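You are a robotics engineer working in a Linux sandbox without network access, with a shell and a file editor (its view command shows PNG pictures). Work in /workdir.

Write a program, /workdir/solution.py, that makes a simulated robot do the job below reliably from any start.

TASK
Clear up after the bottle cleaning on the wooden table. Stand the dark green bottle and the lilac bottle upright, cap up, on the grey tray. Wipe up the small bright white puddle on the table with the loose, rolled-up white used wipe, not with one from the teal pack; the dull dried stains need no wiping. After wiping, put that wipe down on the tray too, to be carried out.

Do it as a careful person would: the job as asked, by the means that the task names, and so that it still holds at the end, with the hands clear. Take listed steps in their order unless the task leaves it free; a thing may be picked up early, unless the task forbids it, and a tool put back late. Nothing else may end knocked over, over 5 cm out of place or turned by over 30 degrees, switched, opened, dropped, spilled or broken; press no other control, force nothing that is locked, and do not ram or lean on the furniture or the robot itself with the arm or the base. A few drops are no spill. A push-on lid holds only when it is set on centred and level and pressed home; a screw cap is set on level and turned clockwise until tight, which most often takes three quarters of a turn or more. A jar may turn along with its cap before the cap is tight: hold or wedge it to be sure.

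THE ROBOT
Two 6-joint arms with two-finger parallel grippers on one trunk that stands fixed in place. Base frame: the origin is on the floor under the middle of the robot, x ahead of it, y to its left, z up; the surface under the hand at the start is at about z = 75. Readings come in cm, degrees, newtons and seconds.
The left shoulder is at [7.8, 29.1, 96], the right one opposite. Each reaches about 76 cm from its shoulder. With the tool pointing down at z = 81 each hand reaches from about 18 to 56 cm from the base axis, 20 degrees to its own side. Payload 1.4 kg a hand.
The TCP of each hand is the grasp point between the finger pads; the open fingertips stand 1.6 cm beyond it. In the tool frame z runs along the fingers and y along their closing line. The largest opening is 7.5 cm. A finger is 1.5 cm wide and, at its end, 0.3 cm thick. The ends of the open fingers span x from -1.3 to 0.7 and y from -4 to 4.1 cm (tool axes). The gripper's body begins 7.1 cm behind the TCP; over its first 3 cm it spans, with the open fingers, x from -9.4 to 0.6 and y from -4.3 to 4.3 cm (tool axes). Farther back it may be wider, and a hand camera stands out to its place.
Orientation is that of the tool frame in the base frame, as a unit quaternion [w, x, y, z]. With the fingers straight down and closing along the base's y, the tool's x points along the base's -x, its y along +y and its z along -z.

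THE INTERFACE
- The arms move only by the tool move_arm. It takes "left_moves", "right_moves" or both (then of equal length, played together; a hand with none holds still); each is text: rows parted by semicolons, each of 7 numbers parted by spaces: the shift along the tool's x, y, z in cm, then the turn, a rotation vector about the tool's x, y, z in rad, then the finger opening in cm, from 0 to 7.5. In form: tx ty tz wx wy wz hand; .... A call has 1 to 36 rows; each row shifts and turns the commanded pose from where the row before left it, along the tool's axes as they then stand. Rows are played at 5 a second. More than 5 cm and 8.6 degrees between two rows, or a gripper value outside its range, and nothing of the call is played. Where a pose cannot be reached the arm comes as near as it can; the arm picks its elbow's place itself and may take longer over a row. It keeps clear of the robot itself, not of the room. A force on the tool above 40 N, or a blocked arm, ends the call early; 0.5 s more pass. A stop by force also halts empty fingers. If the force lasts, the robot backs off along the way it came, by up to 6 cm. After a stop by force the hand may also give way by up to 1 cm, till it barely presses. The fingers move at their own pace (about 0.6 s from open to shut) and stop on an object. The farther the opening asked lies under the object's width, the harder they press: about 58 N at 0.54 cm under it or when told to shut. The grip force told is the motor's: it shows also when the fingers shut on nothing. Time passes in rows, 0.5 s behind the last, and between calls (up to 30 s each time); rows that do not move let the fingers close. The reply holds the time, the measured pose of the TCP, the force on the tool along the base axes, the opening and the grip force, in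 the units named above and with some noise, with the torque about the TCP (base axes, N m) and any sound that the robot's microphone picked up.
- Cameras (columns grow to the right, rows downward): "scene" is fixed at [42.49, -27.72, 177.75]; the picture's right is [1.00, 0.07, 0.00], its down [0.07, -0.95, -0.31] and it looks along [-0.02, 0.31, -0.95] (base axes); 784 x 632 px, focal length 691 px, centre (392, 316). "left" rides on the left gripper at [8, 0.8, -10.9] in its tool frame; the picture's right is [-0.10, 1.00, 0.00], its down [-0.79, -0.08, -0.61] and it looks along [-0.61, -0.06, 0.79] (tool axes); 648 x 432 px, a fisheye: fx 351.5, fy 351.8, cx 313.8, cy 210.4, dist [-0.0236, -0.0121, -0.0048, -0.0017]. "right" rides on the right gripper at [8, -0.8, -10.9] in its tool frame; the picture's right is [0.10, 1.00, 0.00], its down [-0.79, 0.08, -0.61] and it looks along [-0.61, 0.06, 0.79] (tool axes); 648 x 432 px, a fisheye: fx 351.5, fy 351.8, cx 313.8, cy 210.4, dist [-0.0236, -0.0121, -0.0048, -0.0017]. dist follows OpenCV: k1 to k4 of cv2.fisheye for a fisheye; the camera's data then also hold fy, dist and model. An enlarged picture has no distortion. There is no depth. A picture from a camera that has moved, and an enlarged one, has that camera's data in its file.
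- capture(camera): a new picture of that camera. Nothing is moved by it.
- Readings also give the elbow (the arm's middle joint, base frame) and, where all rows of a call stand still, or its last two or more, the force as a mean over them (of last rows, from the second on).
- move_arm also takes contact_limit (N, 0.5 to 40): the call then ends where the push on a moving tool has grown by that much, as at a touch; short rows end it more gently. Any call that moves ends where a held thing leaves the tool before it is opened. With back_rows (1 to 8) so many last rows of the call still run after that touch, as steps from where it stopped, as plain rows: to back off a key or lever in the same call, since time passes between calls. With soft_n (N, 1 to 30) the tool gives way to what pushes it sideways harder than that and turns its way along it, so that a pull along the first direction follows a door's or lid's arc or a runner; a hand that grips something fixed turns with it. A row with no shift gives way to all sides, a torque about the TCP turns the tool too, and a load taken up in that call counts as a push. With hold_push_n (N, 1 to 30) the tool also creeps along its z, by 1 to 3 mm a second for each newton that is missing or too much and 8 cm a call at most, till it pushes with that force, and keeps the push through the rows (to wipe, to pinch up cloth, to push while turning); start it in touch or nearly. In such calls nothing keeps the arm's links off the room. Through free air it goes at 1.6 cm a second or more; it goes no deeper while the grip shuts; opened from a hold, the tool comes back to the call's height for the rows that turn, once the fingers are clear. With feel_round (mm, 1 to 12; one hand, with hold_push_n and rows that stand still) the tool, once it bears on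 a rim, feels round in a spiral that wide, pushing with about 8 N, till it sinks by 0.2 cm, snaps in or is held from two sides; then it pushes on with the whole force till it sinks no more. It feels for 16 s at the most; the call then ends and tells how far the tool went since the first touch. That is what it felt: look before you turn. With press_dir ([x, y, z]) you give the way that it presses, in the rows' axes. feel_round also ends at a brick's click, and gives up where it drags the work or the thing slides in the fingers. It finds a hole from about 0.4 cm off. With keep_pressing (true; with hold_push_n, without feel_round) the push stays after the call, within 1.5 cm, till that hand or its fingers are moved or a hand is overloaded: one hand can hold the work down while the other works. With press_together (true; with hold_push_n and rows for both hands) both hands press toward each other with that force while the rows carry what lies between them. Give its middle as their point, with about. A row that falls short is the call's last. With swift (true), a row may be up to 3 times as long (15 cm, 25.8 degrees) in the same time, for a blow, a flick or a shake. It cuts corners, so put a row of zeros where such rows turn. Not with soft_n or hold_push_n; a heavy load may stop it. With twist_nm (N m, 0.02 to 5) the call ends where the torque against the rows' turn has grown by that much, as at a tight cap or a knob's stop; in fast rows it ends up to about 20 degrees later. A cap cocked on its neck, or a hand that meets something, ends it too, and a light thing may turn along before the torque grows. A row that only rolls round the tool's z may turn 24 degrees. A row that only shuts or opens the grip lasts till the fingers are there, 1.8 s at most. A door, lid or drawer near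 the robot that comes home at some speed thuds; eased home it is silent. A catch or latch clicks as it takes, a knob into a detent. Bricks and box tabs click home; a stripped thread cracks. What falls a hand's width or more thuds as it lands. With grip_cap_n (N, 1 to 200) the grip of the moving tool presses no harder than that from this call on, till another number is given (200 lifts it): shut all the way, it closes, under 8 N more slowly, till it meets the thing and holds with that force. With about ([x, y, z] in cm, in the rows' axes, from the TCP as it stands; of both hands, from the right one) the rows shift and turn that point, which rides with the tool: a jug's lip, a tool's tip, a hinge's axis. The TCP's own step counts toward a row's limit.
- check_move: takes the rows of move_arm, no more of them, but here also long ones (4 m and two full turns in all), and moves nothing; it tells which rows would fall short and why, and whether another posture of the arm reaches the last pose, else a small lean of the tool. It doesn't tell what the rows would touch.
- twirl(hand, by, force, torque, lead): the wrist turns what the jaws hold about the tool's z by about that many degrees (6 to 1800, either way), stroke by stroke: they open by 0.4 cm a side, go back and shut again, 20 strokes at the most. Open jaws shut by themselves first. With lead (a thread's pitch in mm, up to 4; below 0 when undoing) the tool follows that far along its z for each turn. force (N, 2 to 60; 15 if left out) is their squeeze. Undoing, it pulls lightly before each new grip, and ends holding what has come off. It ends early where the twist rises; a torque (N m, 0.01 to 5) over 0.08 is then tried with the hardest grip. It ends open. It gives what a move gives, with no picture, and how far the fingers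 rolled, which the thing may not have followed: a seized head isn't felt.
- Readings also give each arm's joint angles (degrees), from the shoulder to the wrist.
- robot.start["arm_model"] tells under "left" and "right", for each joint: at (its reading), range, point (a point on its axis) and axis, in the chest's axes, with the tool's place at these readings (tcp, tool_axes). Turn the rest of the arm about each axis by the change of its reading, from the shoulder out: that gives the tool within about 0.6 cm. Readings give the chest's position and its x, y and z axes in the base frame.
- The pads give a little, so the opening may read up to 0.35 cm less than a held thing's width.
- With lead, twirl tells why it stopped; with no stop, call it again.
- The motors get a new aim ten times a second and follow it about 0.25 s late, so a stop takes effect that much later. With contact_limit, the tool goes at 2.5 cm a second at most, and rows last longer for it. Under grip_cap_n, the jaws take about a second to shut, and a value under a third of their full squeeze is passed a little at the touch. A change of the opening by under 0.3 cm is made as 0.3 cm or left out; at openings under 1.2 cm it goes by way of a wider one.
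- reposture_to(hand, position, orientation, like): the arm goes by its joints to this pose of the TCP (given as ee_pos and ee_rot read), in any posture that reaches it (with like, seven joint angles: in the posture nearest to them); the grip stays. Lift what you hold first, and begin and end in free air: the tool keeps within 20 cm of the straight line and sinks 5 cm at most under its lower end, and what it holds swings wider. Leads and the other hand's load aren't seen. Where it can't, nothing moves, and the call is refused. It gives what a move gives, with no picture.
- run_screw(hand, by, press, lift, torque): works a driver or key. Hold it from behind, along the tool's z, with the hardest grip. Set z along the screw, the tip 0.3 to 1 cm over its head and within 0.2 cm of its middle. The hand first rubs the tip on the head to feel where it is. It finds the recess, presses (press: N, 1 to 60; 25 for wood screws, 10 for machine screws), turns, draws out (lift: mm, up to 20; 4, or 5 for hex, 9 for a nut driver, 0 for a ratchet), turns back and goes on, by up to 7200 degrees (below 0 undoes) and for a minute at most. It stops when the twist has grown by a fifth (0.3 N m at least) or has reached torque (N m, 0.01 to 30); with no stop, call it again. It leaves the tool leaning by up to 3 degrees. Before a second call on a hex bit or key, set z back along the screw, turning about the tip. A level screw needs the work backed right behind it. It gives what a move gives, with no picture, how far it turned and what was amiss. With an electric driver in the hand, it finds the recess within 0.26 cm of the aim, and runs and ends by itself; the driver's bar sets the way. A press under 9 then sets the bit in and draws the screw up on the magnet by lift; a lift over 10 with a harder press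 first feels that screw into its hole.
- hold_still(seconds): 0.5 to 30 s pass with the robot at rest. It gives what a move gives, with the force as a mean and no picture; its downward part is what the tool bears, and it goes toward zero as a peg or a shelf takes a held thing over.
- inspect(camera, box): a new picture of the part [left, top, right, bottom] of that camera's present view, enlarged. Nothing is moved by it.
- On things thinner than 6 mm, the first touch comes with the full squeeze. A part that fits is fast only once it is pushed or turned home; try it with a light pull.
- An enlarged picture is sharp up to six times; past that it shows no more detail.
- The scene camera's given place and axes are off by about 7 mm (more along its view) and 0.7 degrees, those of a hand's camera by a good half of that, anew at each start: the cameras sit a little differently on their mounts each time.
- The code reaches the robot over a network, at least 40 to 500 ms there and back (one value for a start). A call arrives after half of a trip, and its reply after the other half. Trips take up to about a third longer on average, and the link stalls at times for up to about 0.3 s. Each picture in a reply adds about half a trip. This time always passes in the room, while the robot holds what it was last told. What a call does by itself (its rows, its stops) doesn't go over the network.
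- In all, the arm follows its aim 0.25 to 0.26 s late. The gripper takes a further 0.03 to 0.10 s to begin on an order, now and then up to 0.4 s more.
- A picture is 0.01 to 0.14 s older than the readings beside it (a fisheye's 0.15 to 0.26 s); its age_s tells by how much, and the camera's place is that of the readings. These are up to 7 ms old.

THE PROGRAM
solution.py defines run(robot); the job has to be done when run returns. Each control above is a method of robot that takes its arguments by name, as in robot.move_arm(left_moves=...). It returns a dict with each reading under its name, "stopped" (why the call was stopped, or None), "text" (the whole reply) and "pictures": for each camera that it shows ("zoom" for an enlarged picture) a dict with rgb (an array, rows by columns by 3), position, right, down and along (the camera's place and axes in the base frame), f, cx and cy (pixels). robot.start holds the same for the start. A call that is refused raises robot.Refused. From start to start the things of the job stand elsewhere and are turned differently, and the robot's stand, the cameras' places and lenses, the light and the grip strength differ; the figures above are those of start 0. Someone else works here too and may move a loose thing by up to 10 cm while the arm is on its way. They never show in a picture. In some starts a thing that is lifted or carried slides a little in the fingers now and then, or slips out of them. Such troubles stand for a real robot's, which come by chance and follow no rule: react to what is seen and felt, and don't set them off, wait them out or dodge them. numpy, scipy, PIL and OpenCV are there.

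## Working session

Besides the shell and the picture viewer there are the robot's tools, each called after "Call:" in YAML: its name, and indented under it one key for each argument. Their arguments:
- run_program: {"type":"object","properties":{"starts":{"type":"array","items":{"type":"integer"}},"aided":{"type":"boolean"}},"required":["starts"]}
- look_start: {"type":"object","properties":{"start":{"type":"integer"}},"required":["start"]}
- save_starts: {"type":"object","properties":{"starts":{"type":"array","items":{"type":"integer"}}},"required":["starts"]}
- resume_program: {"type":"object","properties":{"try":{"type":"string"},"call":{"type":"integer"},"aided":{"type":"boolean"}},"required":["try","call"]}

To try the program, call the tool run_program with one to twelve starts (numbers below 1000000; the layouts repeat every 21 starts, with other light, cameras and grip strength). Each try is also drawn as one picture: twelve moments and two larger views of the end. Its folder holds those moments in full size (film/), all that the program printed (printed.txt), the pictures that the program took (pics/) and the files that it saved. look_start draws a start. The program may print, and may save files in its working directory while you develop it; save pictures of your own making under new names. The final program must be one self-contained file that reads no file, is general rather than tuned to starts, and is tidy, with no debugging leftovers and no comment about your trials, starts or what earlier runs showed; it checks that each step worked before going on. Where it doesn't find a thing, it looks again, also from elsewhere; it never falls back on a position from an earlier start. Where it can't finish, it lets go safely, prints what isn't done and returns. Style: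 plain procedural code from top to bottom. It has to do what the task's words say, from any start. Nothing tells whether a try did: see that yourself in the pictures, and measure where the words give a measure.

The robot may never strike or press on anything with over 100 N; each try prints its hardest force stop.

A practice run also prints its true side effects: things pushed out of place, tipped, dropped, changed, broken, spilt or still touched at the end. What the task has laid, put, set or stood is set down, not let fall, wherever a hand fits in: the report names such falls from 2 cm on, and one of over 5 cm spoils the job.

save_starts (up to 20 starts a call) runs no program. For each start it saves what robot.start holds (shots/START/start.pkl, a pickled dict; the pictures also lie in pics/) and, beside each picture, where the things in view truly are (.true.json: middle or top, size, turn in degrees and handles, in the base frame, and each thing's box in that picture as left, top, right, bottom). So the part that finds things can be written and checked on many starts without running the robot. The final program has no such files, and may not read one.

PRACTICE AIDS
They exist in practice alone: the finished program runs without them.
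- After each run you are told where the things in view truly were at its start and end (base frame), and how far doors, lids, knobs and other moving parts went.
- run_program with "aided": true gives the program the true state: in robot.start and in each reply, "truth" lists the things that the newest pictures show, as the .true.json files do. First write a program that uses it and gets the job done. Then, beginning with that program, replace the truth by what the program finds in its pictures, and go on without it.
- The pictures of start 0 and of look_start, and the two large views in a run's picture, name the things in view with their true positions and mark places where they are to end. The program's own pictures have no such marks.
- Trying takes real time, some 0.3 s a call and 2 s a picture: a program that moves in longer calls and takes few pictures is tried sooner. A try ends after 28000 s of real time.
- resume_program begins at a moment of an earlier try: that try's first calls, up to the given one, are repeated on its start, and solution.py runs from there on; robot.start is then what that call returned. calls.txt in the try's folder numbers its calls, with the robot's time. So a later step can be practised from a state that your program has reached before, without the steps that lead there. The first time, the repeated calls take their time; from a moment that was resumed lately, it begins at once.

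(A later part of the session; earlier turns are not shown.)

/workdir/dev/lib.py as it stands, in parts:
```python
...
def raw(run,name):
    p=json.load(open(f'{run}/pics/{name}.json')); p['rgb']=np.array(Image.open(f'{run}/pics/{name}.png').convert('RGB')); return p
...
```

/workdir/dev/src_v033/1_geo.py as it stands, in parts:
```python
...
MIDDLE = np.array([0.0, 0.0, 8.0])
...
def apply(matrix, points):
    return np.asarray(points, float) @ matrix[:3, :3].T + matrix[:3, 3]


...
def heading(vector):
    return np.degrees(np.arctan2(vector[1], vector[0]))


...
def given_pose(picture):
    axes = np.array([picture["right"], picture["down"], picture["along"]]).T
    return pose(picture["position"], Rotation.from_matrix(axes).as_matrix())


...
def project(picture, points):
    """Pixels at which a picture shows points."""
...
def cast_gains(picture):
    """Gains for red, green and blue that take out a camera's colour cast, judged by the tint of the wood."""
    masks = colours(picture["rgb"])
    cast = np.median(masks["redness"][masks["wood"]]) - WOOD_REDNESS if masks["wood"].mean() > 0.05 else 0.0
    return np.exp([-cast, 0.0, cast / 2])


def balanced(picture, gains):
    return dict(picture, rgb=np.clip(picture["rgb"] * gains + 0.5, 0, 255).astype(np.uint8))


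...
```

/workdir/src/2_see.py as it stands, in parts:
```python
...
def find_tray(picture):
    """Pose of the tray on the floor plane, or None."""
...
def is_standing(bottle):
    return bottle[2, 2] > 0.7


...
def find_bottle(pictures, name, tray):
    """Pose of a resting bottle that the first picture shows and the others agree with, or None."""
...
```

Call:
run_program:
  starts: [1008,1031,1054,1077,1100,1123,1146,1169,1192,1215,1238,1261]
  aided: false

```text
start 1008: the program ran to its end; ended at 323 s after 210 calls; force stops 0; side effects: none; picture: runs/034_start1008/film.png
truly, at the start (base frame, cm): dark green bottle middle [57.3, 14.1, 77.0], turned 166.0 degrees; tray top [45.1, -17.4, 75.4], turned -174.0 degrees; lilac bottle middle [48.8, 26.8, 82.3], turned 83.0 degrees; used wet wipe middle [32.0, 20.2, 75.9], its own corners [[27.1, 21.9, 76.6], [28.8, 20.8, 76.5], [29.5, 22.0, 75.1], [27.2, 23.1, 75.4]], 11% lying open; bottle tray middle [45.1, -17.4, 76.1], turned -174.0 degrees; lilac bottle's flip lid middle [48.8, 26.8, 89.9], turned to -0.0 degrees (shut 0.0, open 150.0)
truly, at the end (base frame, cm): dark green bottle middle [56.3, -13.8, 83.4], turned 89.0 degrees; tray top [45.1, -17.4, 75.4], turned -174.0 degrees; lilac bottle middle [35.2, -24.9, 82.7], turned 31.0 degrees; used wet wipe middle [39.3, -14.7, 76.4], its own corners [[34.3, -15.7, 76.5], [36.4, -15.9, 76.8], [37.3, -18.3, 75.6], [34.6, -17.5, 75.4]], 15% lying open; lilac bottle's flip lid middle [35.2, -25.0, 90.3], turned to -0.0 degrees (shut 0.0, open 150.0); small trash bin middle [53.0, -50.0, 83.1], turned -60.0 degrees; bottle tray middle [45.1, -17.4, 76.1], turned -174.0 degrees
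truly, parts that move: lilac bottle's flip lid turns from 0 (shut) to 150 (open) degrees: -0 at the start, -0 to -0 on the way, -0 at the end; dark green bottle's flip lid turns from 0 (shut) to 150 (open) degrees: -0 at the start, -0 to -0 on the way, -0 at the end; dark red bottle's flip lid turns from 0 (shut) to 150 (open) degrees: -0 at the start, -0 to -0 on the way, -0 at the end; white bottle's flip lid turns from 0 (shut) to 150 (open) degrees: -0 at the start, -0 to -0 on the way, -0 at the end; beige bottle's flip lid turns from 0 (shut) to 150 (open) degrees: -0 at the start, -0 to -0 on the way, -0 at the end
The job is done.

start 1031: the program ran to its end; ended at 342 s after 214 calls; force stops 0; side effects: none; picture: runs/034_start1031/film.png
truly, at the start (base frame, cm): dark green bottle middle [57.3, 14.1, 77.0], turned 166.0 degrees; tray top [40.0, -20.0, 75.4], turned 0.0 degrees; lilac bottle middle [45.5, 31.6, 82.3], turned 177.0 degrees; used wet wipe middle [32.0, 20.2, 75.9], its own corners [[27.1, 21.9, 76.6], [28.8, 20.8, 76.5], [29.5, 22.0, 75.1], [27.2, 23.1, 75.4]], 11% lying open; lilac bottle's flip lid middle [45.5, 31.6, 89.9], turned to -0.0 degrees (shut 0.0, open 150.0); bottle tray middle [40.0, -20.0, 76.1], turned 0.0 degrees; dark green bottle's flip lid middle [59.4, 22.1, 77.0], turned to -0.0 degrees (shut 0.0, open 150.0)
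truly, at the end (base frame, cm): dark green bottle middle [54.4, -11.8, 83.4], turned 15.0 degrees; tray top [40.0, -20.0, 75.4], turned 0.0 degrees; lilac bottle middle [40.5, -11.7, 82.7], turned 104.0 degrees; used wet wipe middle [33.2, -15.4, 76.3], its own corners [[36.4, -11.5, 76.5], [34.7, -12.6, 76.5], [34.3, -12.9, 75.4], [35.9, -11.3, 75.5]], 15% lying open; lilac bottle's flip lid middle [40.5, -11.7, 90.3], turned to -0.0 degrees (shut 0.0, open 150.0); small trash bin middle [53.0, -50.0, 83.1], turned -60.0 degrees; bottle tray middle [40.0, -20.0, 76.1], turned 0.0 degrees
truly, parts that move: lilac bottle's flip lid turns from 0 (shut) to 150 (open) degrees: -0 at the start, -0 to -0 on the way, -0 at the end; dark green bottle's flip lid turns from 0 (shut) to 150 (open) degrees: -0 at the start, -0 to -0 on the way, -0 at the end; dark red bottle's flip lid turns from 0 (shut) to 150 (open) degrees: -0 at the start, -0 to -0 on the way, -0 at the end; white bottle's flip lid turns from 0 (shut) to 150 (open) degrees: -0 at the start, -0 to -0 on the way, -0 at the end
Trouble: the lilac bottle is no longer where it was
The job is done.

start 1054: the program ran to its end; ended at 334 s after 194 calls; force stops 0; side effects: none; picture: runs/034_start1054/film.png
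truly, at the start (base frame, cm): dark green bottle middle [57.3, 14.1, 77.0], turned 166.0 degrees; tray top [40.0, -20.0, 75.4], turned 0.0 degrees; lilac bottle middle [45.7, 12.6, 82.3], turned -87.0 degrees; used wet wipe middle [32.0, 20.2, 75.9], its own corners [[27.1, 21.9, 76.6], [28.8, 20.8, 76.5], [29.5, 22.0, 75.1], [27.2, 23.1, 75.4]], 11% lying open; lilac bottle's flip lid middle [45.7, 12.6, 89.9], turned to -0.0 degrees (shut 0.0, open 150.0); bottle tray middle [40.0, -20.0, 76.1], turned 0.0 degrees; dark green bottle's flip lid middle [59.4, 22.1, 77.0], turned to -0.0 degrees (shut 0.0, open 150.0)
truly, at the end (base frame, cm): dark green bottle middle [28.9, -29.1, 83.4], turned -14.0 degrees; tray top [40.0, -20.0, 75.4], turned 0.0 degrees; lilac bottle middle [43.6, -14.8, 82.7], turned -149.0 degrees; used wet wipe middle [33.5, -13.0, 76.4], its own corners [[38.5, -12.1, 76.3], [36.5, -12.1, 76.2], [35.0, -10.0, 75.4], [38.1, -11.0, 75.4]], 16% lying open; dark green bottle's flip lid middle [28.9, -29.1, 91.6], turned to -0.0 degrees (shut 0.0, open 150.0); lilac bottle's flip lid middle [43.6, -14.8, 90.3], turned to -0.0 degrees (shut 0.0, open 150.0); small trash bin middle [53.0, -50.0, 83.1], turned -60.0 degrees; bottle tray middle [40.0, -20.0, 76.1], turned 0.0 degrees
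truly, parts that move: lilac bottle's flip lid turns from 0 (shut) to 150 (open) degrees: -0 at the start, -0 to -0 on the way, -0 at the end; dark green bottle's flip lid turns from 0 (shut) to 150 (open) degrees: -0 at the start, -0 to -0 on the way, -0 at the end; dark red bottle's flip lid turns from 0 (shut) to 150 (open) degrees: -0 at the start, -0 to -0 on the way, -0 at the end; white bottle's flip lid turns from 0 (shut) to 150 (open) degrees: -0 at the start, -0 to -0 on the way, -0 at the end
The job is done.

start 1077: the program ran to its end; ended at 287 s after 192 calls; force stops 0; side effects: none; picture: runs/034_start1077/film.png
truly, at the start (base frame, cm): dark green bottle middle [57.3, 14.1, 77.0], turned 166.0 degrees; tray top [40.0, -20.0, 75.4], turned 0.0 degrees; lilac bottle middle [39.2, 34.5, 82.3], turned -55.0 degrees; used wet wipe middle [32.0, 20.2, 75.9], its own corners [[27.1, 21.9, 76.6], [28.8, 20.8, 76.5], [29.5, 22.0, 75.1], [27.2, 23.1, 75.4]], 11% lying open; lilac bottle's flip lid middle [39.2, 34.5, 89.9], turned to -0.0 degrees (shut 0.0, open 150.0); bottle tray middle [40.0, -20.0, 76.1], turned 0.0 degrees; dark green bottle's flip lid middle [59.4, 22.1, 77.0], turned to -0.0 degrees (shut 0.0, open 150.0); dark red bottle's flip lid middle [68.6, 37.5, 91.2], turned to -0.0 degrees (shut 0.0, open 150.0); dark red bottle middle [68.6, 37.5, 83.0], turned -14.0 degrees
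truly, at the end (base frame, cm): dark green bottle middle [26.4, -29.3, 83.4], turned -14.0 degrees; tray top [40.0, -20.0, 75.4], turned 0.0 degrees; lilac bottle middle [43.5, -15.5, 82.7], turned -147.0 degrees; used wet wipe middle [33.2, -13.9, 76.2], its own corners [[37.5, -11.1, 76.7], [35.8, -12.0, 76.2], [33.2, -9.3, 75.4], [37.5, -10.4, 75.4]], 17% lying open; dark green bottle's flip lid middle [26.4, -29.4, 91.6], turned to -0.0 degrees (shut 0.0, open 150.0); lilac bottle's flip lid middle [43.5, -15.5, 90.3], turned to -0.0 degrees (shut 0.0, open 150.0); small trash bin middle [53.0, -50.0, 83.1], turned -60.0 degrees; bottle tray middle [40.0, -20.0, 76.1], turned 0.0 degrees
truly, parts that move: lilac bottle's flip lid turns from 0 (shut) to 150 (open) degrees: -0 at the start, -0 to -0 on the way, -0 at the end; dark green bottle's flip lid turns from 0 (shut) to 150 (open) degrees: -0 at the start, -0 to -0 on the way, -0 at the end; dark red bottle's flip lid turns from 0 (shut) to 150 (open) degrees: -0 at the start, -0 to -0 on the way, -0 at the end; white bottle's flip lid turns from 0 (shut) to 150 (open) degrees: -0 at the start, -0 to -0 on the way, -0 at the end
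The job is done.

start 1100: the program ran to its end; ended at 339 s after 216 calls; force stops 0; side effects: none; picture: runs/034_start1100/film.png
truly, at the start (base frame, cm): dark green bottle middle [57.3, 14.1, 77.0], turned 166.0 degrees; tray top [40.0, -20.0, 75.4], turned 0.0 degrees; lilac bottle middle [39.5, 32.6, 82.3], turned 66.0 degrees; used wet wipe middle [32.0, 20.2, 75.9], its own corners [[27.1, 21.9, 76.6], [28.8, 20.8, 76.5], [29.5, 22.0, 75.1], [27.2, 23.1, 75.4]], 11% lying open; lilac bottle's flip lid middle [39.5, 32.6, 89.9], turned to -0.0 degrees (shut 0.0, open 150.0); dark green bottle's flip lid middle [59.4, 22.1, 77.0], turned to -0.0 degrees (shut 0.0, open 150.0); bottle tray middle [40.0, -20.0, 76.1], turned 0.0 degrees; dark red bottle's flip lid middle [68.6, 37.5, 91.2], turned to -0.0 degrees (shut 0.0, open 150.0); dark red bottle middle [68.6, 37.5, 83.0], turned -14.0 degrees
truly, at the end (base frame, cm): dark green bottle middle [29.4, -28.7, 83.4], turned -13.0 degrees; tray top [40.0, -20.0, 75.4], turned 0.0 degrees; lilac bottle middle [43.3, -14.0, 82.7], turned 42.0 degrees; used wet wipe middle [33.4, -12.3, 76.4], its own corners [[38.0, -10.4, 76.3], [36.0, -10.4, 76.6], [33.0, -7.5, 75.7], [36.9, -9.1, 75.4]], 16% lying open; dark green bottle's flip lid middle [29.4, -28.7, 91.6], turned to -0.0 degrees (shut 0.0, open 150.0); lilac bottle's flip lid middle [43.3, -14.0, 90.3], turned to -0.0 degrees (shut 0.0, open 150.0); small trash bin middle [53.0, -50.0, 83.1], turned -60.0 degrees; bottle tray middle [40.0, -20.0, 76.1], turned 0.0 degrees
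truly, parts that move: lilac bottle's flip lid turns from 0 (shut) to 150 (open) degrees: -0 at the start, -0 to -0 on the way, -0 at the end; dark green bottle's flip lid turns from 0 (shut) to 150 (open) degrees: -0 at the start, -0 to -0 on the way, -0 at the end; dark red bottle's flip lid turns from 0 (shut) to 150 (open) degrees: -0 at the start, -0 to -0 on the way, -0 at the end; white bottle's flip lid turns from 0 (shut) to 150 (open) degrees: -0 at the start, -0 to -0 on the way, -0 at the end
The job is done.

start 1123: the program ran to its end; ended at 330 s after 204 calls; force stops 0; side effects: none; picture: runs/034_start1123/film.png
truly, at the start (base frame, cm): dark green bottle middle [57.3, 14.1, 77.0], turned 166.0 degrees; tray top [40.0, -20.0, 75.4], turned 0.0 degrees; lilac bottle middle [46.4, 33.6, 82.3], turned -160.0 degrees; used wet wipe middle [32.0, 20.2, 75.9], its own corners [[27.1, 21.9, 76.6], [28.8, 20.8, 76.5], [29.5, 22.0, 75.1], [27.2, 23.1, 75.4]], 11% lying open; bottle tray middle [40.0, -20.0, 76.1], turned 0.0 degrees; lilac bottle's flip lid middle [46.4, 33.6, 89.9], turned to -0.0 degrees (shut 0.0, open 150.0)
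truly, at the end (base frame, cm): dark green bottle middle [51.3, -22.8, 83.4], turned 61.0 degrees; tray top [40.0, -20.0, 75.4], turned 0.0 degrees; lilac bottle middle [31.5, -25.4, 82.7], turned -161.0 degrees; used wet wipe middle [33.5, -15.2, 76.2], its own corners [[28.5, -16.2, 76.6], [30.5, -16.3, 76.1], [32.0, -19.4, 75.6], [29.4, -18.3, 75.4]], 20% lying open; lilac bottle's flip lid middle [31.5, -25.4, 90.3], turned to -0.0 degrees (shut 0.0, open 150.0); dark green bottle's flip lid middle [51.4, -22.8, 91.6], turned to -0.0 degrees (shut 0.0, open 150.0); small trash bin middle [53.0, -50.0, 83.1], turned -60.0 degrees; bottle tray middle [40.0, -20.0, 76.1], turned 0.0 degrees
truly, parts that move: lilac bottle's flip lid turns from 0 (shut) to 150 (open) degrees: -0 at the start, -0 to -0 on the way, -0 at the end; dark green bottle's flip lid turns from 0 (shut) to 150 (open) degrees: -0 at the start, -0 to -0 on the way, -0 at the end; dark red bottle's flip lid turns from 0 (shut) to 150 (open) degrees: -0 at the start, -0 to -0 on the way, -0 at the end; white bottle's flip lid turns from 0 (shut) to 150 (open) degrees: -0 at the start, -0 to -0 on the way, -0 at the end; beige bottle's flip lid turns from 0 (shut) to 150 (open) degrees: -0 at the start, -0 to -0 on the way, -0 at the end
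The job is done.

start 1146: the program ran to its end; ended at 324 s after 202 calls; force stops 0; side effects: none; picture: runs/034_start1146/film.png
truly, at the start (base frame, cm): dark green bottle middle [57.3, 14.1, 77.0], turned 166.0 degrees; tray top [44.4, -18.5, 75.4], turned 178.0 degrees; lilac bottle middle [43.9, 37.7, 82.3], turned -114.0 degrees; used wet wipe middle [32.0, 20.2, 75.9], its own corners [[27.1, 21.9, 76.6], [28.8, 20.8, 76.5], [29.5, 22.0, 75.1], [27.2, 23.1, 75.4]], 11% lying open; lilac bottle's flip lid middle [43.9, 37.7, 89.9], turned to -0.0 degrees (shut 0.0, open 150.0); dark green bottle's flip lid middle [59.4, 22.1, 77.0], turned to -0.0 degrees (shut 0.0, open 150.0); bottle tray middle [44.4, -18.5, 76.1], turned 178.0 degrees; dark red bottle's flip lid middle [68.6, 37.5, 91.2], turned to -0.0 degrees (shut 0.0, open 150.0); dark red bottle middle [68.6, 37.5, 83.0], turned -14.0 degrees
truly, at the end (base frame, cm): dark green bottle middle [41.9, -24.5, 83.4], turned 45.0 degrees; tray top [44.4, -18.5, 75.4], turned 178.0 degrees; lilac bottle middle [50.5, -13.2, 82.7], turned -138.0 degrees; used wet wipe middle [36.8, -13.5, 76.1], its own corners [[40.6, -10.8, 76.9], [39.2, -11.6, 76.0], [37.0, -8.8, 76.1], [40.0, -9.6, 75.7]], 20% lying open; dark green bottle's flip lid middle [42.0, -24.6, 91.6], turned to -0.0 degrees (shut 0.0, open 150.0); small trash bin middle [53.0, -50.0, 83.1], turned -60.0 degrees; lilac bottle's flip lid middle [50.5, -13.2, 90.3], turned to -0.0 degrees (shut 0.0, open 150.0); bottle tray middle [44.4, -18.5, 76.1], turned 178.0 degrees
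truly, parts that move: lilac bottle's flip lid turns from 0 (shut) to 150 (open) degrees: -0 at the start, -0 to -0 on the way, -0 at the end; dark green bottle's flip lid turns from 0 (shut) to 150 (open) degrees: -0 at the start, -0 to -0 on the way, -0 at the end; dark red bottle's flip lid turns from 0 (shut) to 150 (open) degrees: -0 at the start, -0 to -0 on the way, -0 at the end; white bottle's flip lid turns from 0 (shut) to 150 (open) degrees: -0 at the start, -0 to -0 on the way, -0 at the end
The job is done.

start 1169: the program ran to its end; ended at 309 s after 197 calls; force stops 0; side effects: none; picture: runs/034_start1169/film.png
truly, at the start (base frame, cm): dark green bottle middle [57.3, 24.1, 77.0], turned 166.0 degrees; tray top [42.4, -6.2, 75.4], turned -10.0 degrees; lilac bottle middle [42.8, 33.6, 82.3], turned -51.0 degrees; used wet wipe middle [32.0, 30.2, 75.9], its own corners [[27.1, 31.9, 76.6], [28.8, 30.8, 76.5], [29.5, 32.0, 75.1], [27.2, 33.1, 75.4]], 11% lying open; lilac bottle's flip lid middle [42.8, 33.6, 89.9], turned to -0.0 degrees (shut 0.0, open 150.0); bottle tray middle [42.4, -6.2, 76.1], turned -10.0 degrees; dark green bottle's flip lid middle [59.4, 32.1, 77.0], turned to -0.0 degrees (shut 0.0, open 150.0); dark red bottle's flip lid middle [68.6, 47.5, 91.2], turned to -0.0 degrees (shut 0.0, open 150.0)
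truly, at the end (base frame, cm): dark green bottle middle [53.4, -14.5, 83.4], turned 46.0 degrees; tray top [42.4, -6.2, 75.4], turned -10.0 degrees; lilac bottle middle [33.0, -10.6, 82.7], turned -161.0 degrees; used wet wipe middle [37.2, 0.8, 76.3], its own corners [[32.7, 3.3, 77.0], [34.2, 1.9, 76.7], [33.7, -0.8, 75.6], [32.5, 1.6, 75.7]], 17% lying open; lilac bottle's flip lid middle [33.0, -10.5, 90.3], turned to -0.0 degrees (shut 0.0, open 150.0); small trash bin middle [53.0, -40.0, 83.1], turned -60.0 degrees; dark green bottle's flip lid middle [53.4, -14.5, 91.6], turned to -0.0 degrees (shut 0.0, open 150.0)
truly, parts that move: lilac bottle's flip lid turns from 0 (shut) to 150 (open) degrees: -0 at the start, -0 to -0 on the way, -0 at the end; dark green bottle's flip lid turns from 0 (shut) to 150 (open) degrees: -0 at the start, -0 to -0 on the way, -0 at the end; dark red bottle's flip lid turns from 0 (shut) to 150 (open) degrees: -0 at the start, -0 to -0 on the way, -0 at the end; white bottle's flip lid turns from 0 (shut) to 150 (open) degrees: -0 at the start, -0 to -0 on the way, -0 at the end; beige bottle's flip lid turns from 0 (shut) to 150 (open) degrees: -0 at the start, -0 to -0 on the way, -0 at the end
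The job is done.

start 1192: the program ran to its end; ended at 333 s after 197 calls; force stops 0; side effects: none; picture: runs/034_start1192/film.png
truly, at the start (base frame, cm): dark green bottle middle [44.7, 36.4, 77.0], turned -150.0 degrees; tray top [56.6, 0.0, 75.4], turned 45.0 degrees; lilac bottle middle [37.9, 29.5, 82.3], turned 132.0 degrees; used wet wipe middle [22.5, 22.7, 75.9], its own corners [[17.8, 20.5, 76.6], [19.8, 21.0, 76.5], [19.5, 22.3, 75.1], [17.1, 21.5, 75.4]], 11% lying open; lilac bottle's flip lid middle [37.9, 29.6, 89.9], turned to -0.0 degrees (shut 0.0, open 150.0); dark green bottle's flip lid middle [40.5, 43.5, 77.0], turned to -0.0 degrees (shut 0.0, open 150.0); dark red bottle's flip lid middle [36.2, 60.8, 91.2], turned to -0.0 degrees (shut 0.0, open 150.0); bottle tray middle [56.6, 0.0, 76.1], turned 45.0 degrees; dark red bottle middle [36.1, 60.9, 83.0], turned 31.0 degrees
truly, at the end (base frame, cm): dark green bottle middle [65.7, 7.9, 83.4], turned 103.0 degrees; tray top [56.6, 0.0, 75.4], turned 45.0 degrees; lilac bottle middle [52.7, -12.0, 82.7], turned 44.0 degrees; used wet wipe middle [55.6, 11.1, 76.1], its own corners [[58.1, 15.7, 76.6], [57.3, 14.1, 75.7], [53.6, 14.4, 77.1], [54.9, 16.4, 75.6]], 21% lying open; dark red bottle's flip lid middle [36.2, 60.8, 91.2], turned to -0.0 degrees (shut 0.0, open 150.0); dark red bottle middle [36.1, 60.9, 83.0], turned 31.0 degrees; white bottle's flip lid middle [36.8, 76.1, 87.7], turned to -0.0 degrees (shut 0.0, open 150.0); white bottle middle [36.8, 76.1, 81.2], turned 39.0 degrees; lilac bottle's flip lid middle [52.7, -12.0, 90.3], turned to -0.0 degrees (shut 0.0, open 150.0)
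truly, parts that move: lilac bottle's flip lid turns from 0 (shut) to 150 (open) degrees: -0 at the start, -0 to -0 on the way, -0 at the end; dark green bottle's flip lid turns from 0 (shut) to 150 (open) degrees: -0 at the start, -0 to -0 on the way, -0 at the end; dark red bottle's flip lid turns from 0 (shut) to 150 (open) degrees: -0 at the start, -0 to -0 on the way, -0 at the end; white bottle's flip lid turns from 0 (shut) to 150 (open) degrees: -0 at the start, -0 to -0 on the way, -0 at the end
The job is done.

start 1215: the program ran to its end; ended at 286 s after 192 calls; force stops 0; side effects: none; picture: runs/034_start1215/film.png
truly, at the start (base frame, cm): dark green bottle middle [57.3, 19.1, 77.0], turned 166.0 degrees; tray top [41.4, -12.5, 75.4], turned -7.0 degrees; lilac bottle middle [52.0, 35.1, 82.3], turned 35.0 degrees; used wet wipe middle [32.0, 25.2, 75.9], its own corners [[27.1, 26.9, 76.6], [28.8, 25.8, 76.5], [29.5, 27.0, 75.1], [27.2, 28.1, 75.4]], 11% lying open; lilac bottle's flip lid middle [52.0, 35.1, 89.9], turned to -0.0 degrees (shut 0.0, open 150.0); bottle tray middle [41.4, -12.5, 76.1], turned -7.0 degrees; dark green bottle's flip lid middle [59.4, 27.1, 77.0], turned to -0.0 degrees (shut 0.0, open 150.0); dark red bottle's flip lid middle [68.6, 42.5, 91.2], turned to -0.0 degrees (shut 0.0, open 150.0); dark red bottle middle [68.6, 42.5, 83.0], turned -14.0 degrees
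truly, at the end (base frame, cm): dark green bottle middle [51.4, -5.1, 83.4], turned 16.0 degrees; tray top [41.4, -12.5, 75.4], turned -7.0 degrees; lilac bottle middle [38.3, -18.1, 82.7], turned 30.0 degrees; used wet wipe middle [33.1, -7.2, 76.2], its own corners [[29.0, -10.2, 76.9], [30.9, -9.4, 76.7], [33.1, -11.5, 75.7], [29.5, -10.1, 75.4]], 15% lying open; lilac bottle's flip lid middle [38.3, -18.1, 90.3], turned to -0.0 degrees (shut 0.0, open 150.0); small trash bin middle [53.0, -45.0, 83.1], turned -60.0 degrees; bottle tray middle [41.4, -12.5, 76.1], turned -7.0 degrees
truly, parts that move: lilac bottle's flip lid turns from 0 (shut) to 150 (open) degrees: -0 at the start, -0 to -0 on the way, -0 at the end; dark green bottle's flip lid turns from 0 (shut) to 150 (open) degrees: -0 at the start, -0 to -0 on the way, -0 at the end; dark red bottle's flip lid turns from 0 (shut) to 150 (open) degrees: -0 at the start, -0 to -0 on the way, -0 at the end; white bottle's flip lid turns from 0 (shut) to 150 (open) degrees: -0 at the start, -0 to -0 on the way, -0 at the end
The job is done.

start 1238: the program ran to its end; ended at 311 s after 207 calls; force stops 0; side effects: none; picture: runs/034_start1238/film.png
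truly, at the start (base frame, cm): dark green bottle middle [57.3, 14.1, 77.0], turned 166.0 degrees; tray top [47.4, -19.3, 75.4], turned -5.0 degrees; lilac bottle middle [50.3, 32.8, 82.3], turned 167.0 degrees; used wet wipe middle [32.0, 20.2, 75.9], its own corners [[27.1, 21.9, 76.6], [28.8, 20.8, 76.5], [29.5, 22.0, 75.1], [27.2, 23.1, 75.4]], 11% lying open; lilac bottle's flip lid middle [50.3, 32.8, 89.9], turned to -0.0 degrees (shut 0.0, open 150.0); dark green bottle's flip lid middle [59.4, 22.1, 77.0], turned to -0.0 degrees (shut 0.0, open 150.0); bottle tray middle [47.4, -19.3, 76.1], turned -5.0 degrees; dark red bottle's flip lid middle [68.6, 37.5, 91.2], turned to -0.0 degrees (shut 0.0, open 150.0); dark red bottle middle [68.6, 37.5, 83.0], turned -14.0 degrees
truly, at the end (base frame, cm): dark green bottle middle [56.2, -17.5, 83.4], turned 75.0 degrees; tray top [47.4, -19.3, 75.4], turned -5.0 degrees; lilac bottle middle [35.8, -24.0, 82.7], turned 28.0 degrees; used wet wipe middle [38.4, -14.7, 76.3], its own corners [[34.0, -17.7, 76.1], [35.9, -17.0, 76.7], [38.5, -18.9, 75.6], [35.8, -18.7, 75.4]], 16% lying open; lilac bottle's flip lid middle [35.8, -24.0, 90.3], turned to -0.0 degrees (shut 0.0, open 150.0); small trash bin middle [53.0, -50.0, 83.1], turned -60.0 degrees; dark green bottle's flip lid middle [56.3, -17.5, 91.6], turned to -0.0 degrees (shut 0.0, open 150.0); bottle tray middle [47.4, -19.3, 76.1], turned -5.0 degrees
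truly, parts that move: lilac bottle's flip lid turns from 0 (shut) to 150 (open) degrees: -0 at the start, -0 to -0 on the way, -0 at the end; dark green bottle's flip lid turns from 0 (shut) to 150 (open) degrees: -0 at the start, -0 to -0 on the way, -0 at the end; dark red bottle's flip lid turns from 0 (shut) to 150 (open) degrees: -0 at the start, -0 to -0 on the way, -0 at the end; white bottle's flip lid turns from 0 (shut) to 150 (open) degrees: -0 at the start, -0 to -0 on the way, -0 at the end; beige bottle's flip lid turns from 0 (shut) to 150 (open) degrees: -0 at the start, -0 to -0 on the way, -0 at the end
The job is done.

start 1261: the program ran to its end; ended at 323 s after 204 calls; force stops 0; side effects: none; picture: runs/034_start1261/film.png
truly, at the start (base frame, cm): dark green bottle middle [57.3, 19.1, 77.0], turned 166.0 degrees; tray top [42.3, -8.3, 75.4], turned 177.0 degrees; lilac bottle middle [41.8, 27.7, 82.3], turned 165.0 degrees; used wet wipe middle [32.0, 25.2, 75.9], its own corners [[27.1, 26.9, 76.6], [28.8, 25.8, 76.5], [29.5, 27.0, 75.1], [27.2, 28.1, 75.4]], 11% lying open; lilac bottle's flip lid middle [41.8, 27.7, 89.9], turned to -0.0 degrees (shut 0.0, open 150.0); bottle tray middle [42.3, -8.3, 76.1], turned 177.0 degrees; dark green bottle's flip lid middle [59.4, 27.1, 77.0], turned to -0.0 degrees (shut 0.0, open 150.0); dark red bottle's flip lid middle [68.6, 42.5, 91.2], turned to -0.0 degrees (shut 0.0, open 150.0)
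truly, at the end (base frame, cm): dark green bottle middle [28.2, -16.4, 83.4], turned -21.0 degrees; tray top [42.3, -8.3, 75.4], turned 177.0 degrees; lilac bottle middle [45.6, -3.0, 82.7], turned 166.0 degrees; used wet wipe middle [35.1, -3.2, 76.2], its own corners [[38.3, 0.7, 76.8], [36.7, -0.4, 76.2], [35.4, -0.2, 75.4], [37.5, 0.9, 75.4]], 18% lying open; dark green bottle's flip lid middle [28.2, -16.4, 91.6], turned to -0.0 degrees (shut 0.0, open 150.0); small trash bin middle [53.0, -45.0, 83.1], turned -60.0 degrees
truly, parts that move: lilac bottle's flip lid turns from 0 (shut) to 150 (open) degrees: -0 at the start, -0 to -0 on the way, -0 at the end; dark green bottle's flip lid turns from 0 (shut) to 150 (open) degrees: -0 at the start, -0 to -0 on the way, -0 at the end; dark red bottle's flip lid turns from 0 (shut) to 150 (open) degrees: -0 at the start, -0 to -0 on the way, -0 at the end; white bottle's flip lid turns from 0 (shut) to 150 (open) degrees: -0 at the start, -0 to -0 on the way, -0 at the end
The job is done.
```

```bash
cd /workdir && md5sum solution.py && python dev/sum.py 034 both; cat dev/film.py; ls runs/034_start1031 runs/034_start1031/film; ls runs/034_start1031/pics | grep png | tr '\n' ' '
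```

```text
2f33e181cfddb6f38a4fa14ebda8b7b0  solution.py
exec(open('/workdir/dev/lib.py').read())
tiles=[]
for run in sorted(glob.glob('/workdir/runs/%s_start*'%sys.argv[1]),key=lambda r:int(r.split('start')[-1])):
    fs=sorted(glob.glob(run+'/pics/*_scene.png'))
    first,last=[dict(p,pose=given_pose(p),clear=np.ones(p['rgb'].shape[:2],np.uint8)) for p in (raw(run,os.path.basename(f)[:-4]) for f in (fs[1],fs[-1]))]
    tray=find_tray(first); b={n:find_bottle([first],n,tray) for n in BOTTLES}; b={n:v for n,v in b.items() if v is not None}
    P=find_puddle(first,tray,b); m=P['middle'] if P else np.array([35,12,75.])
    o=np.arange(-12,12,0.1); area=np.dstack([*np.meshgrid(m[0]+o,m[1]-o),np.full((len(o),)*2,TABLE)])
    r=cv2.GaussianBlur(sample(last,last['rgb'].astype(np.float32),area),(0,0),1.5); w=r[...,2]/(r[...,0]+12); w-=np.median(w)
    t=grey3(w,-0.05,0.15).copy(); cv2.circle(t,(120,120),24,(0,0,255),1); cv2.putText(t,run.split('start')[-1],(3,16),0,0.5,(255,255,0),1)
    tiles.append(t)
while len(tiles)%6: tiles.append(0*tiles[0])
cv2.imwrite('/workdir/dev/t.png',np.vstack([np.hstack(tiles[i:i+6]) for i in range(0,len(tiles),6)]))
runs/034_start1031:
calls.txt
film
film.png
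pics
printed.txt
solution.py

runs/034_start1031/film:
00_0s.png
01_25s.png
02_57s.png
03_73s.png
04_95s.png
05_111s.png
06_144s.png
07_166s.png
08_196s.png
09_250s.png
10_317s.png
11_342s.png
000_left.png 000_right.png 000_scene.png 003_scene.png 006_left.png 010_left.png 014_left.png 018_left.png 021_left.png 025_left.png 029_left.png 031_scene.png 036_left.png 037_scene.png 041_left.png 042_scene.png 044_scene.png 049_left.png 050_scene.png 062_left.png 065_left.png 066_scene.png 072_left.png 073_scene.png 087_left.png 088_scene.png 101_scene.png 106_left.png 107_scene.png 123_left.png 126_left.png 127_scene.png 132_left.png 133_scene.png 147_left.png 148_scene.png 160_scene.png 163_left.png 210_scene.png 224_scene.png 227_scene.png 242_scene.png 
```

View /workdir/dev/t.png

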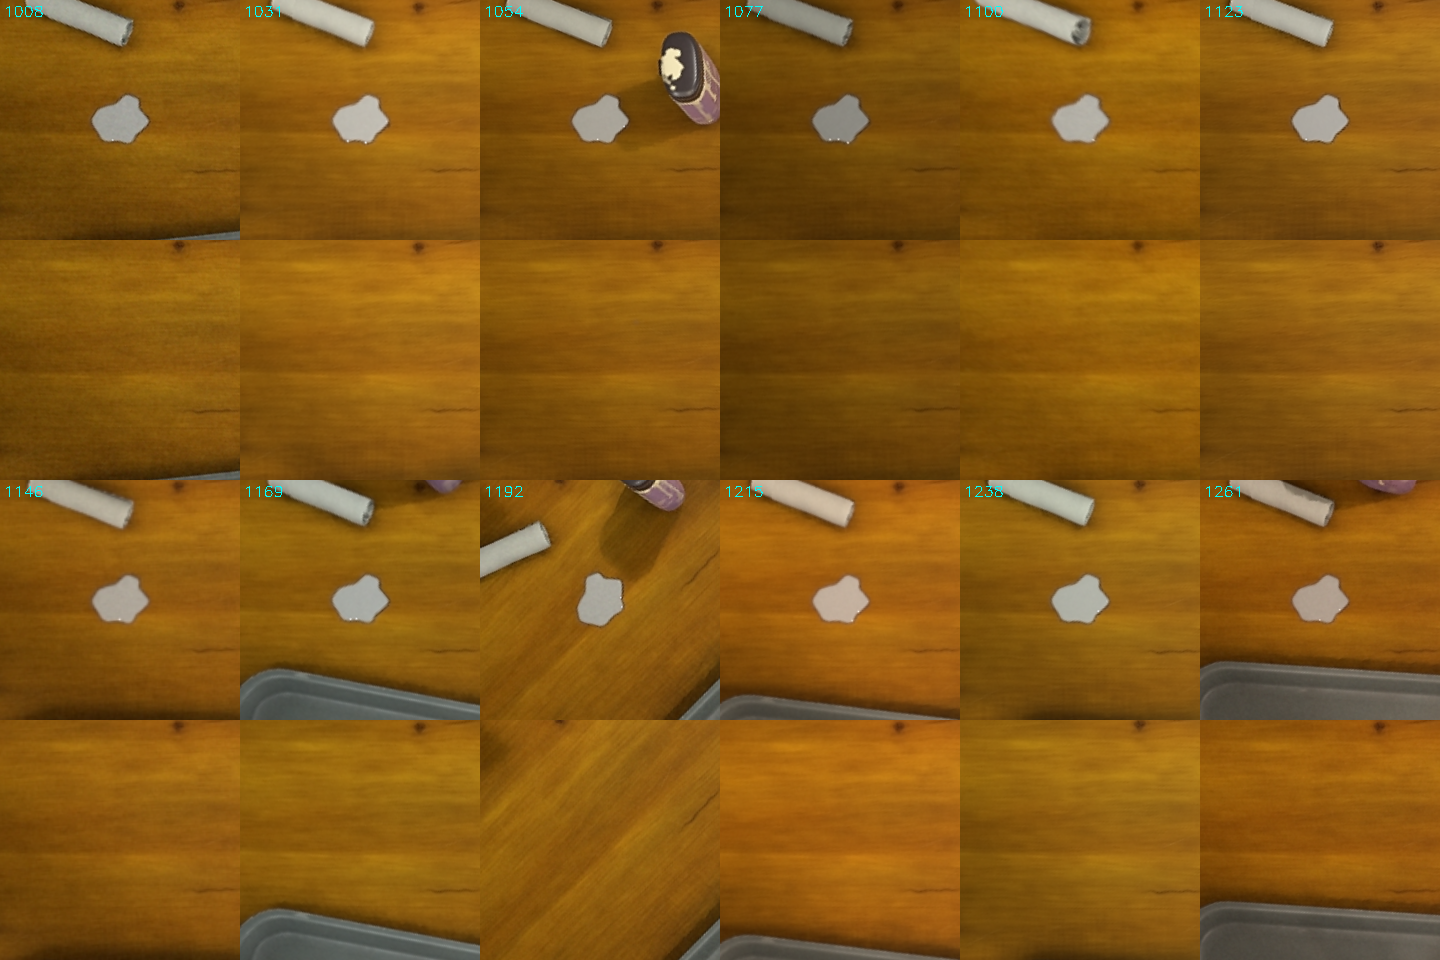

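View /workdir/runs/034_start1031/film.png

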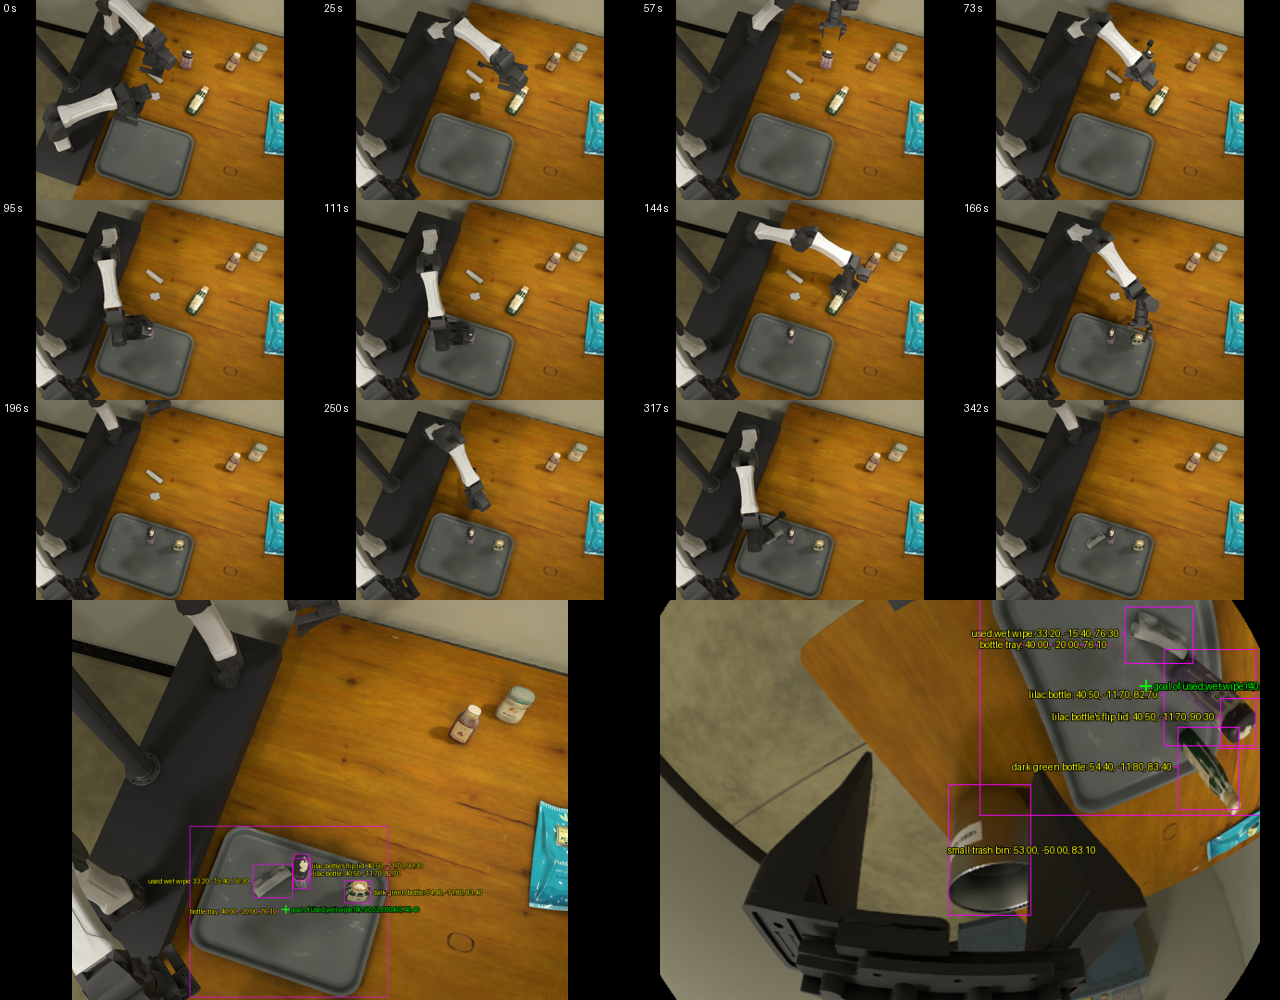

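```bash
cd /workdir && cat > dev/t60.py <<'EOF'
exec(open('/workdir/dev/lib.py').read())
run='/workdir/runs/034_start1031'
def scene(n):
    p=raw(run,n); return dict(p,pose=given_pose(p),clear=np.ones(p['rgb'].shape[:2],np.uint8))
g=cast_gains(scene('000_scene'))
tiles=[]
for n in ('003_scene','031_scene','037_scene','042_scene','044_scene','050_scene'):
    p=balanced(scene(n),g); tray=find_tray(p)
    b=find_bottle([p],'lilac',tray) if tray is not None else None
    print(n,None if b is None else (apply(b,MIDDLE).round(1),is_standing(b),round(heading(b[:,0]))))
    u,v=project(p,np.array([45.5,31.6,82.3])).astype(int)
    t=cv2.resize(cv2.getRectSubPix(p['rgb'],(160,160),(float(u),float(v))),(320,320),interpolation=cv2.INTER_CUBIC)[...,::-1].copy()
    cv2.drawMarker(t,(160,160),(0,255,0),0,12,1); cv2.putText(t,n,(3,16),0,0.5,(255,255,0),1); tiles.append(t)
low=[]
for n in ('036_left','041_left','049_left'):
    t=cv2.resize(raw(run,n)['rgb'],(640,427))[...,::-1].copy(); cv2.putText(t,n,(3,16),0,0.5,(255,255,0),1); low.append(t)
cv2.imwrite('/workdir/dev/t.png',np.vstack([np.hstack(tiles),np.hstack(low)]))
EOF
python dev/t60.py; sed -n 28,56p runs/034_start1031/calls.txt | cut -c1-110; for r in runs/034_start*; do echo $r $(ls $r/pics | grep png | awk -F_ '$1>31' | sed 's/_left.png/L/;s/_scene.png/S/;s/_right.png/R/' | tr '\n' ' '); done; cat dev/lib.py | head -60
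```

```text
003_scene (array([46.8, 31.5, 83. ]), np.True_, 86)
031_scene (array([46.8, 31.5, 83. ]), np.True_, 87)
037_scene (array([46.5, 38. , 76.8]), np.False_, 96)
042_scene (array([46.8, 31.5, 83. ]), np.True_, 87)
044_scene (array([46.8, 31.5, 83. ]), np.True_, 87)
050_scene None
28 46.7 s move_arm
29 47.8 s hold_still
30 47.9 s capture
31 48.0 s capture
32 56.9 s move_arm
33 58.0 s hold_still
34 58.0 s capture
35 58.1 s capture
36 62.7 s move_arm
37 62.8 s capture
38 70.7 s move_arm
39 71.5 s move_arm
40 72.6 s hold_still
41 72.6 s capture
42 72.8 s capture
43 74.4 s move_arm
44 75.2 s move_arm
45 76.5 s move_arm
46 77.7 s move_arm
47 79.0 s move_arm
48 80.5 s move_arm
49 81.7 s move_arm
50 83.1 s move_arm
51 84.2 s hold_still
52 84.3 s capture
53 86.5 s move_arm
54 87.6 s hold_still
55 87.6 s capture
56 87.8 s capture
runs/034_start1008 036L 037S 056L 059L 060S 065L 066S 079L 080S 094S 099L 100S 119L 123L 124S 130L 131S 141L 142S 154S 158L 205S 221S 225S 241S
runs/034_start1031 036L 037S 041L 042S 044S 049L 050S 062L 065L 066S 072L 073S 087L 088S 101S 106L 107S 123L 126L 127S 132L 133S 147L 148S 160S 163L 210S 224S 227S 242S
runs/034_start1054 032S 037L 038S 056L 060L 061S 068L 069S 083L 084S 100S 103L 104S 120L 123L 124S 131L 132S 142L 143S 157S 160L 205S 209S 222S
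runs/034_start1077 036L 037S 057L 061L 062S 068L 069S 083L 084S 096S 099L 100S 112L 116L 117S 123L 124S 135L 136S 150S 154L 201S 204S 220S
runs/034_start1100 034L 040L 041S 063L 066L 067S 073L 074S 088L 089S 101S 106L 107S 120L 124L 125S 132L 133S 146L 147S 158S 162L 208S 225S 229S 242S 245L
runs/034_start1123 036L 037S 051L 055L 056S 062L 063S 078L 079S 091S 096L 097S 115L 119L 120S 126L 127S 136L 137S 149S 153L 199S 215S 219S 234S
runs/034_start1146 032S 037L 038S 058L 062L 063S 071L 072S 088L 089S 101S 106L 107S 124L 127L 128S 133L 134S 148L 149S 161S 165L 211S 215S 231S
runs/034_start1169 032S 037L 038S 053L 057L 058S 065L 066S 081L 083S 095S 101L 102S 123L 126L 127S 133L 134S 144L 145S 156S 160L 210S 213S 227S
runs/034_start1192 033S 038L 039S 053L 057L 058S 065L 066S 083L 084S 097S 102L 103S 124L 127L 128S 134L 135S 145L 146S 160S 165L 209S 213S 227S
runs/034_start1215 036L 037S 050L 053L 054S 061L 062S 076L 077S 088S 093L 094S 113L 117L 118S 124L 125S 135L 136S 147S 152L 199S 203S 219S
runs/034_start1238 036L 037S 052L 056L 057S 064L 065S 079L 080S 094S 099L 100S 116L 119L 121S 127L 128S 137L 138S 151S 155L 200S 217S 225S 239S
runs/034_start1261 036L 037S 056L 060L 061S 067L 068S 080L 081S 095S 101L 102S 114L 118L 119S 127L 128S 140L 141S 152S 155L 203S 218S 222S 235S
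import sys,pickle,glob,json,os
from PIL import Image
src=''.join(open(f).read() for f in sorted(glob.glob('/workdir/src/[1-9]_*.py'))); exec(src)
np.set_printoptions(suppress=True,precision=2,linewidth=200)
def raw(run,name):
    p=json.load(open(f'{run}/pics/{name}.json')); p['rgb']=np.array(Image.open(f'{run}/pics/{name}.png').convert('RGB')); return p
def get_arm(run): return pickle.load(open(glob.glob(f'{run}/*_arm.pkl')[0],'rb'))
def hand_pic(run,n,opening=7.5):
    arm=get_arm(run); p=raw(run,'%03d_left'%n)
    q=backward('left',given_pose(p)@invert(arm['mount']))
    return hand_picture(p,arm,q,opening),tool_pose(arm,q)
def world_of(run,n): return pickle.load(open('%s/%02d_world.pkl'%(run,n),'rb'))
def draw(view,name,bottle,img=None,col=(0,255,0)):
    img=np.ascontiguousarray(view['rgb'][...,::-1]) if img is None else img
    for pts in bottle_shapes(name):
        m=silhouette(view,apply(bottle,pts)); cs,_=cv2.findContours(m,cv2.RETR_EXTERNAL,cv2.CHAIN_APPROX_NONE); cv2.drawContours(img,cs,-1,col,1)
    return img
def grey3(a,lo=-1,hi=1): return np.repeat(np.clip((a.astype(float)-lo)/(hi-lo)*255,0,255).astype(np.uint8)[...,None],3,-1)
def shot(s):
    st=pickle.load(open(f'/workdir/shots/{s}/start.pkl','rb')); arms={h:new_arm(st,h) for h in SIDE}
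    p=st['pictures']['scene']; p=balanced(p,cast_gains(p))
    return scene_picture(p,np.vstack([arm_spheres(a,read_joints(st,h),7.5) for h,a in arms.items()])),st,arms
def truth(s):
    T={}
    for c in ('left','right','scene'): T.update({t['name']:t for t in json.load(open(f'/workdir/shots/{s}/pics/000_{c}.true.json'))['things']})
    return T
SHOTS=sorted([int(d) for d in os.listdir('/workdir/shots') if d.isdigit()])
```

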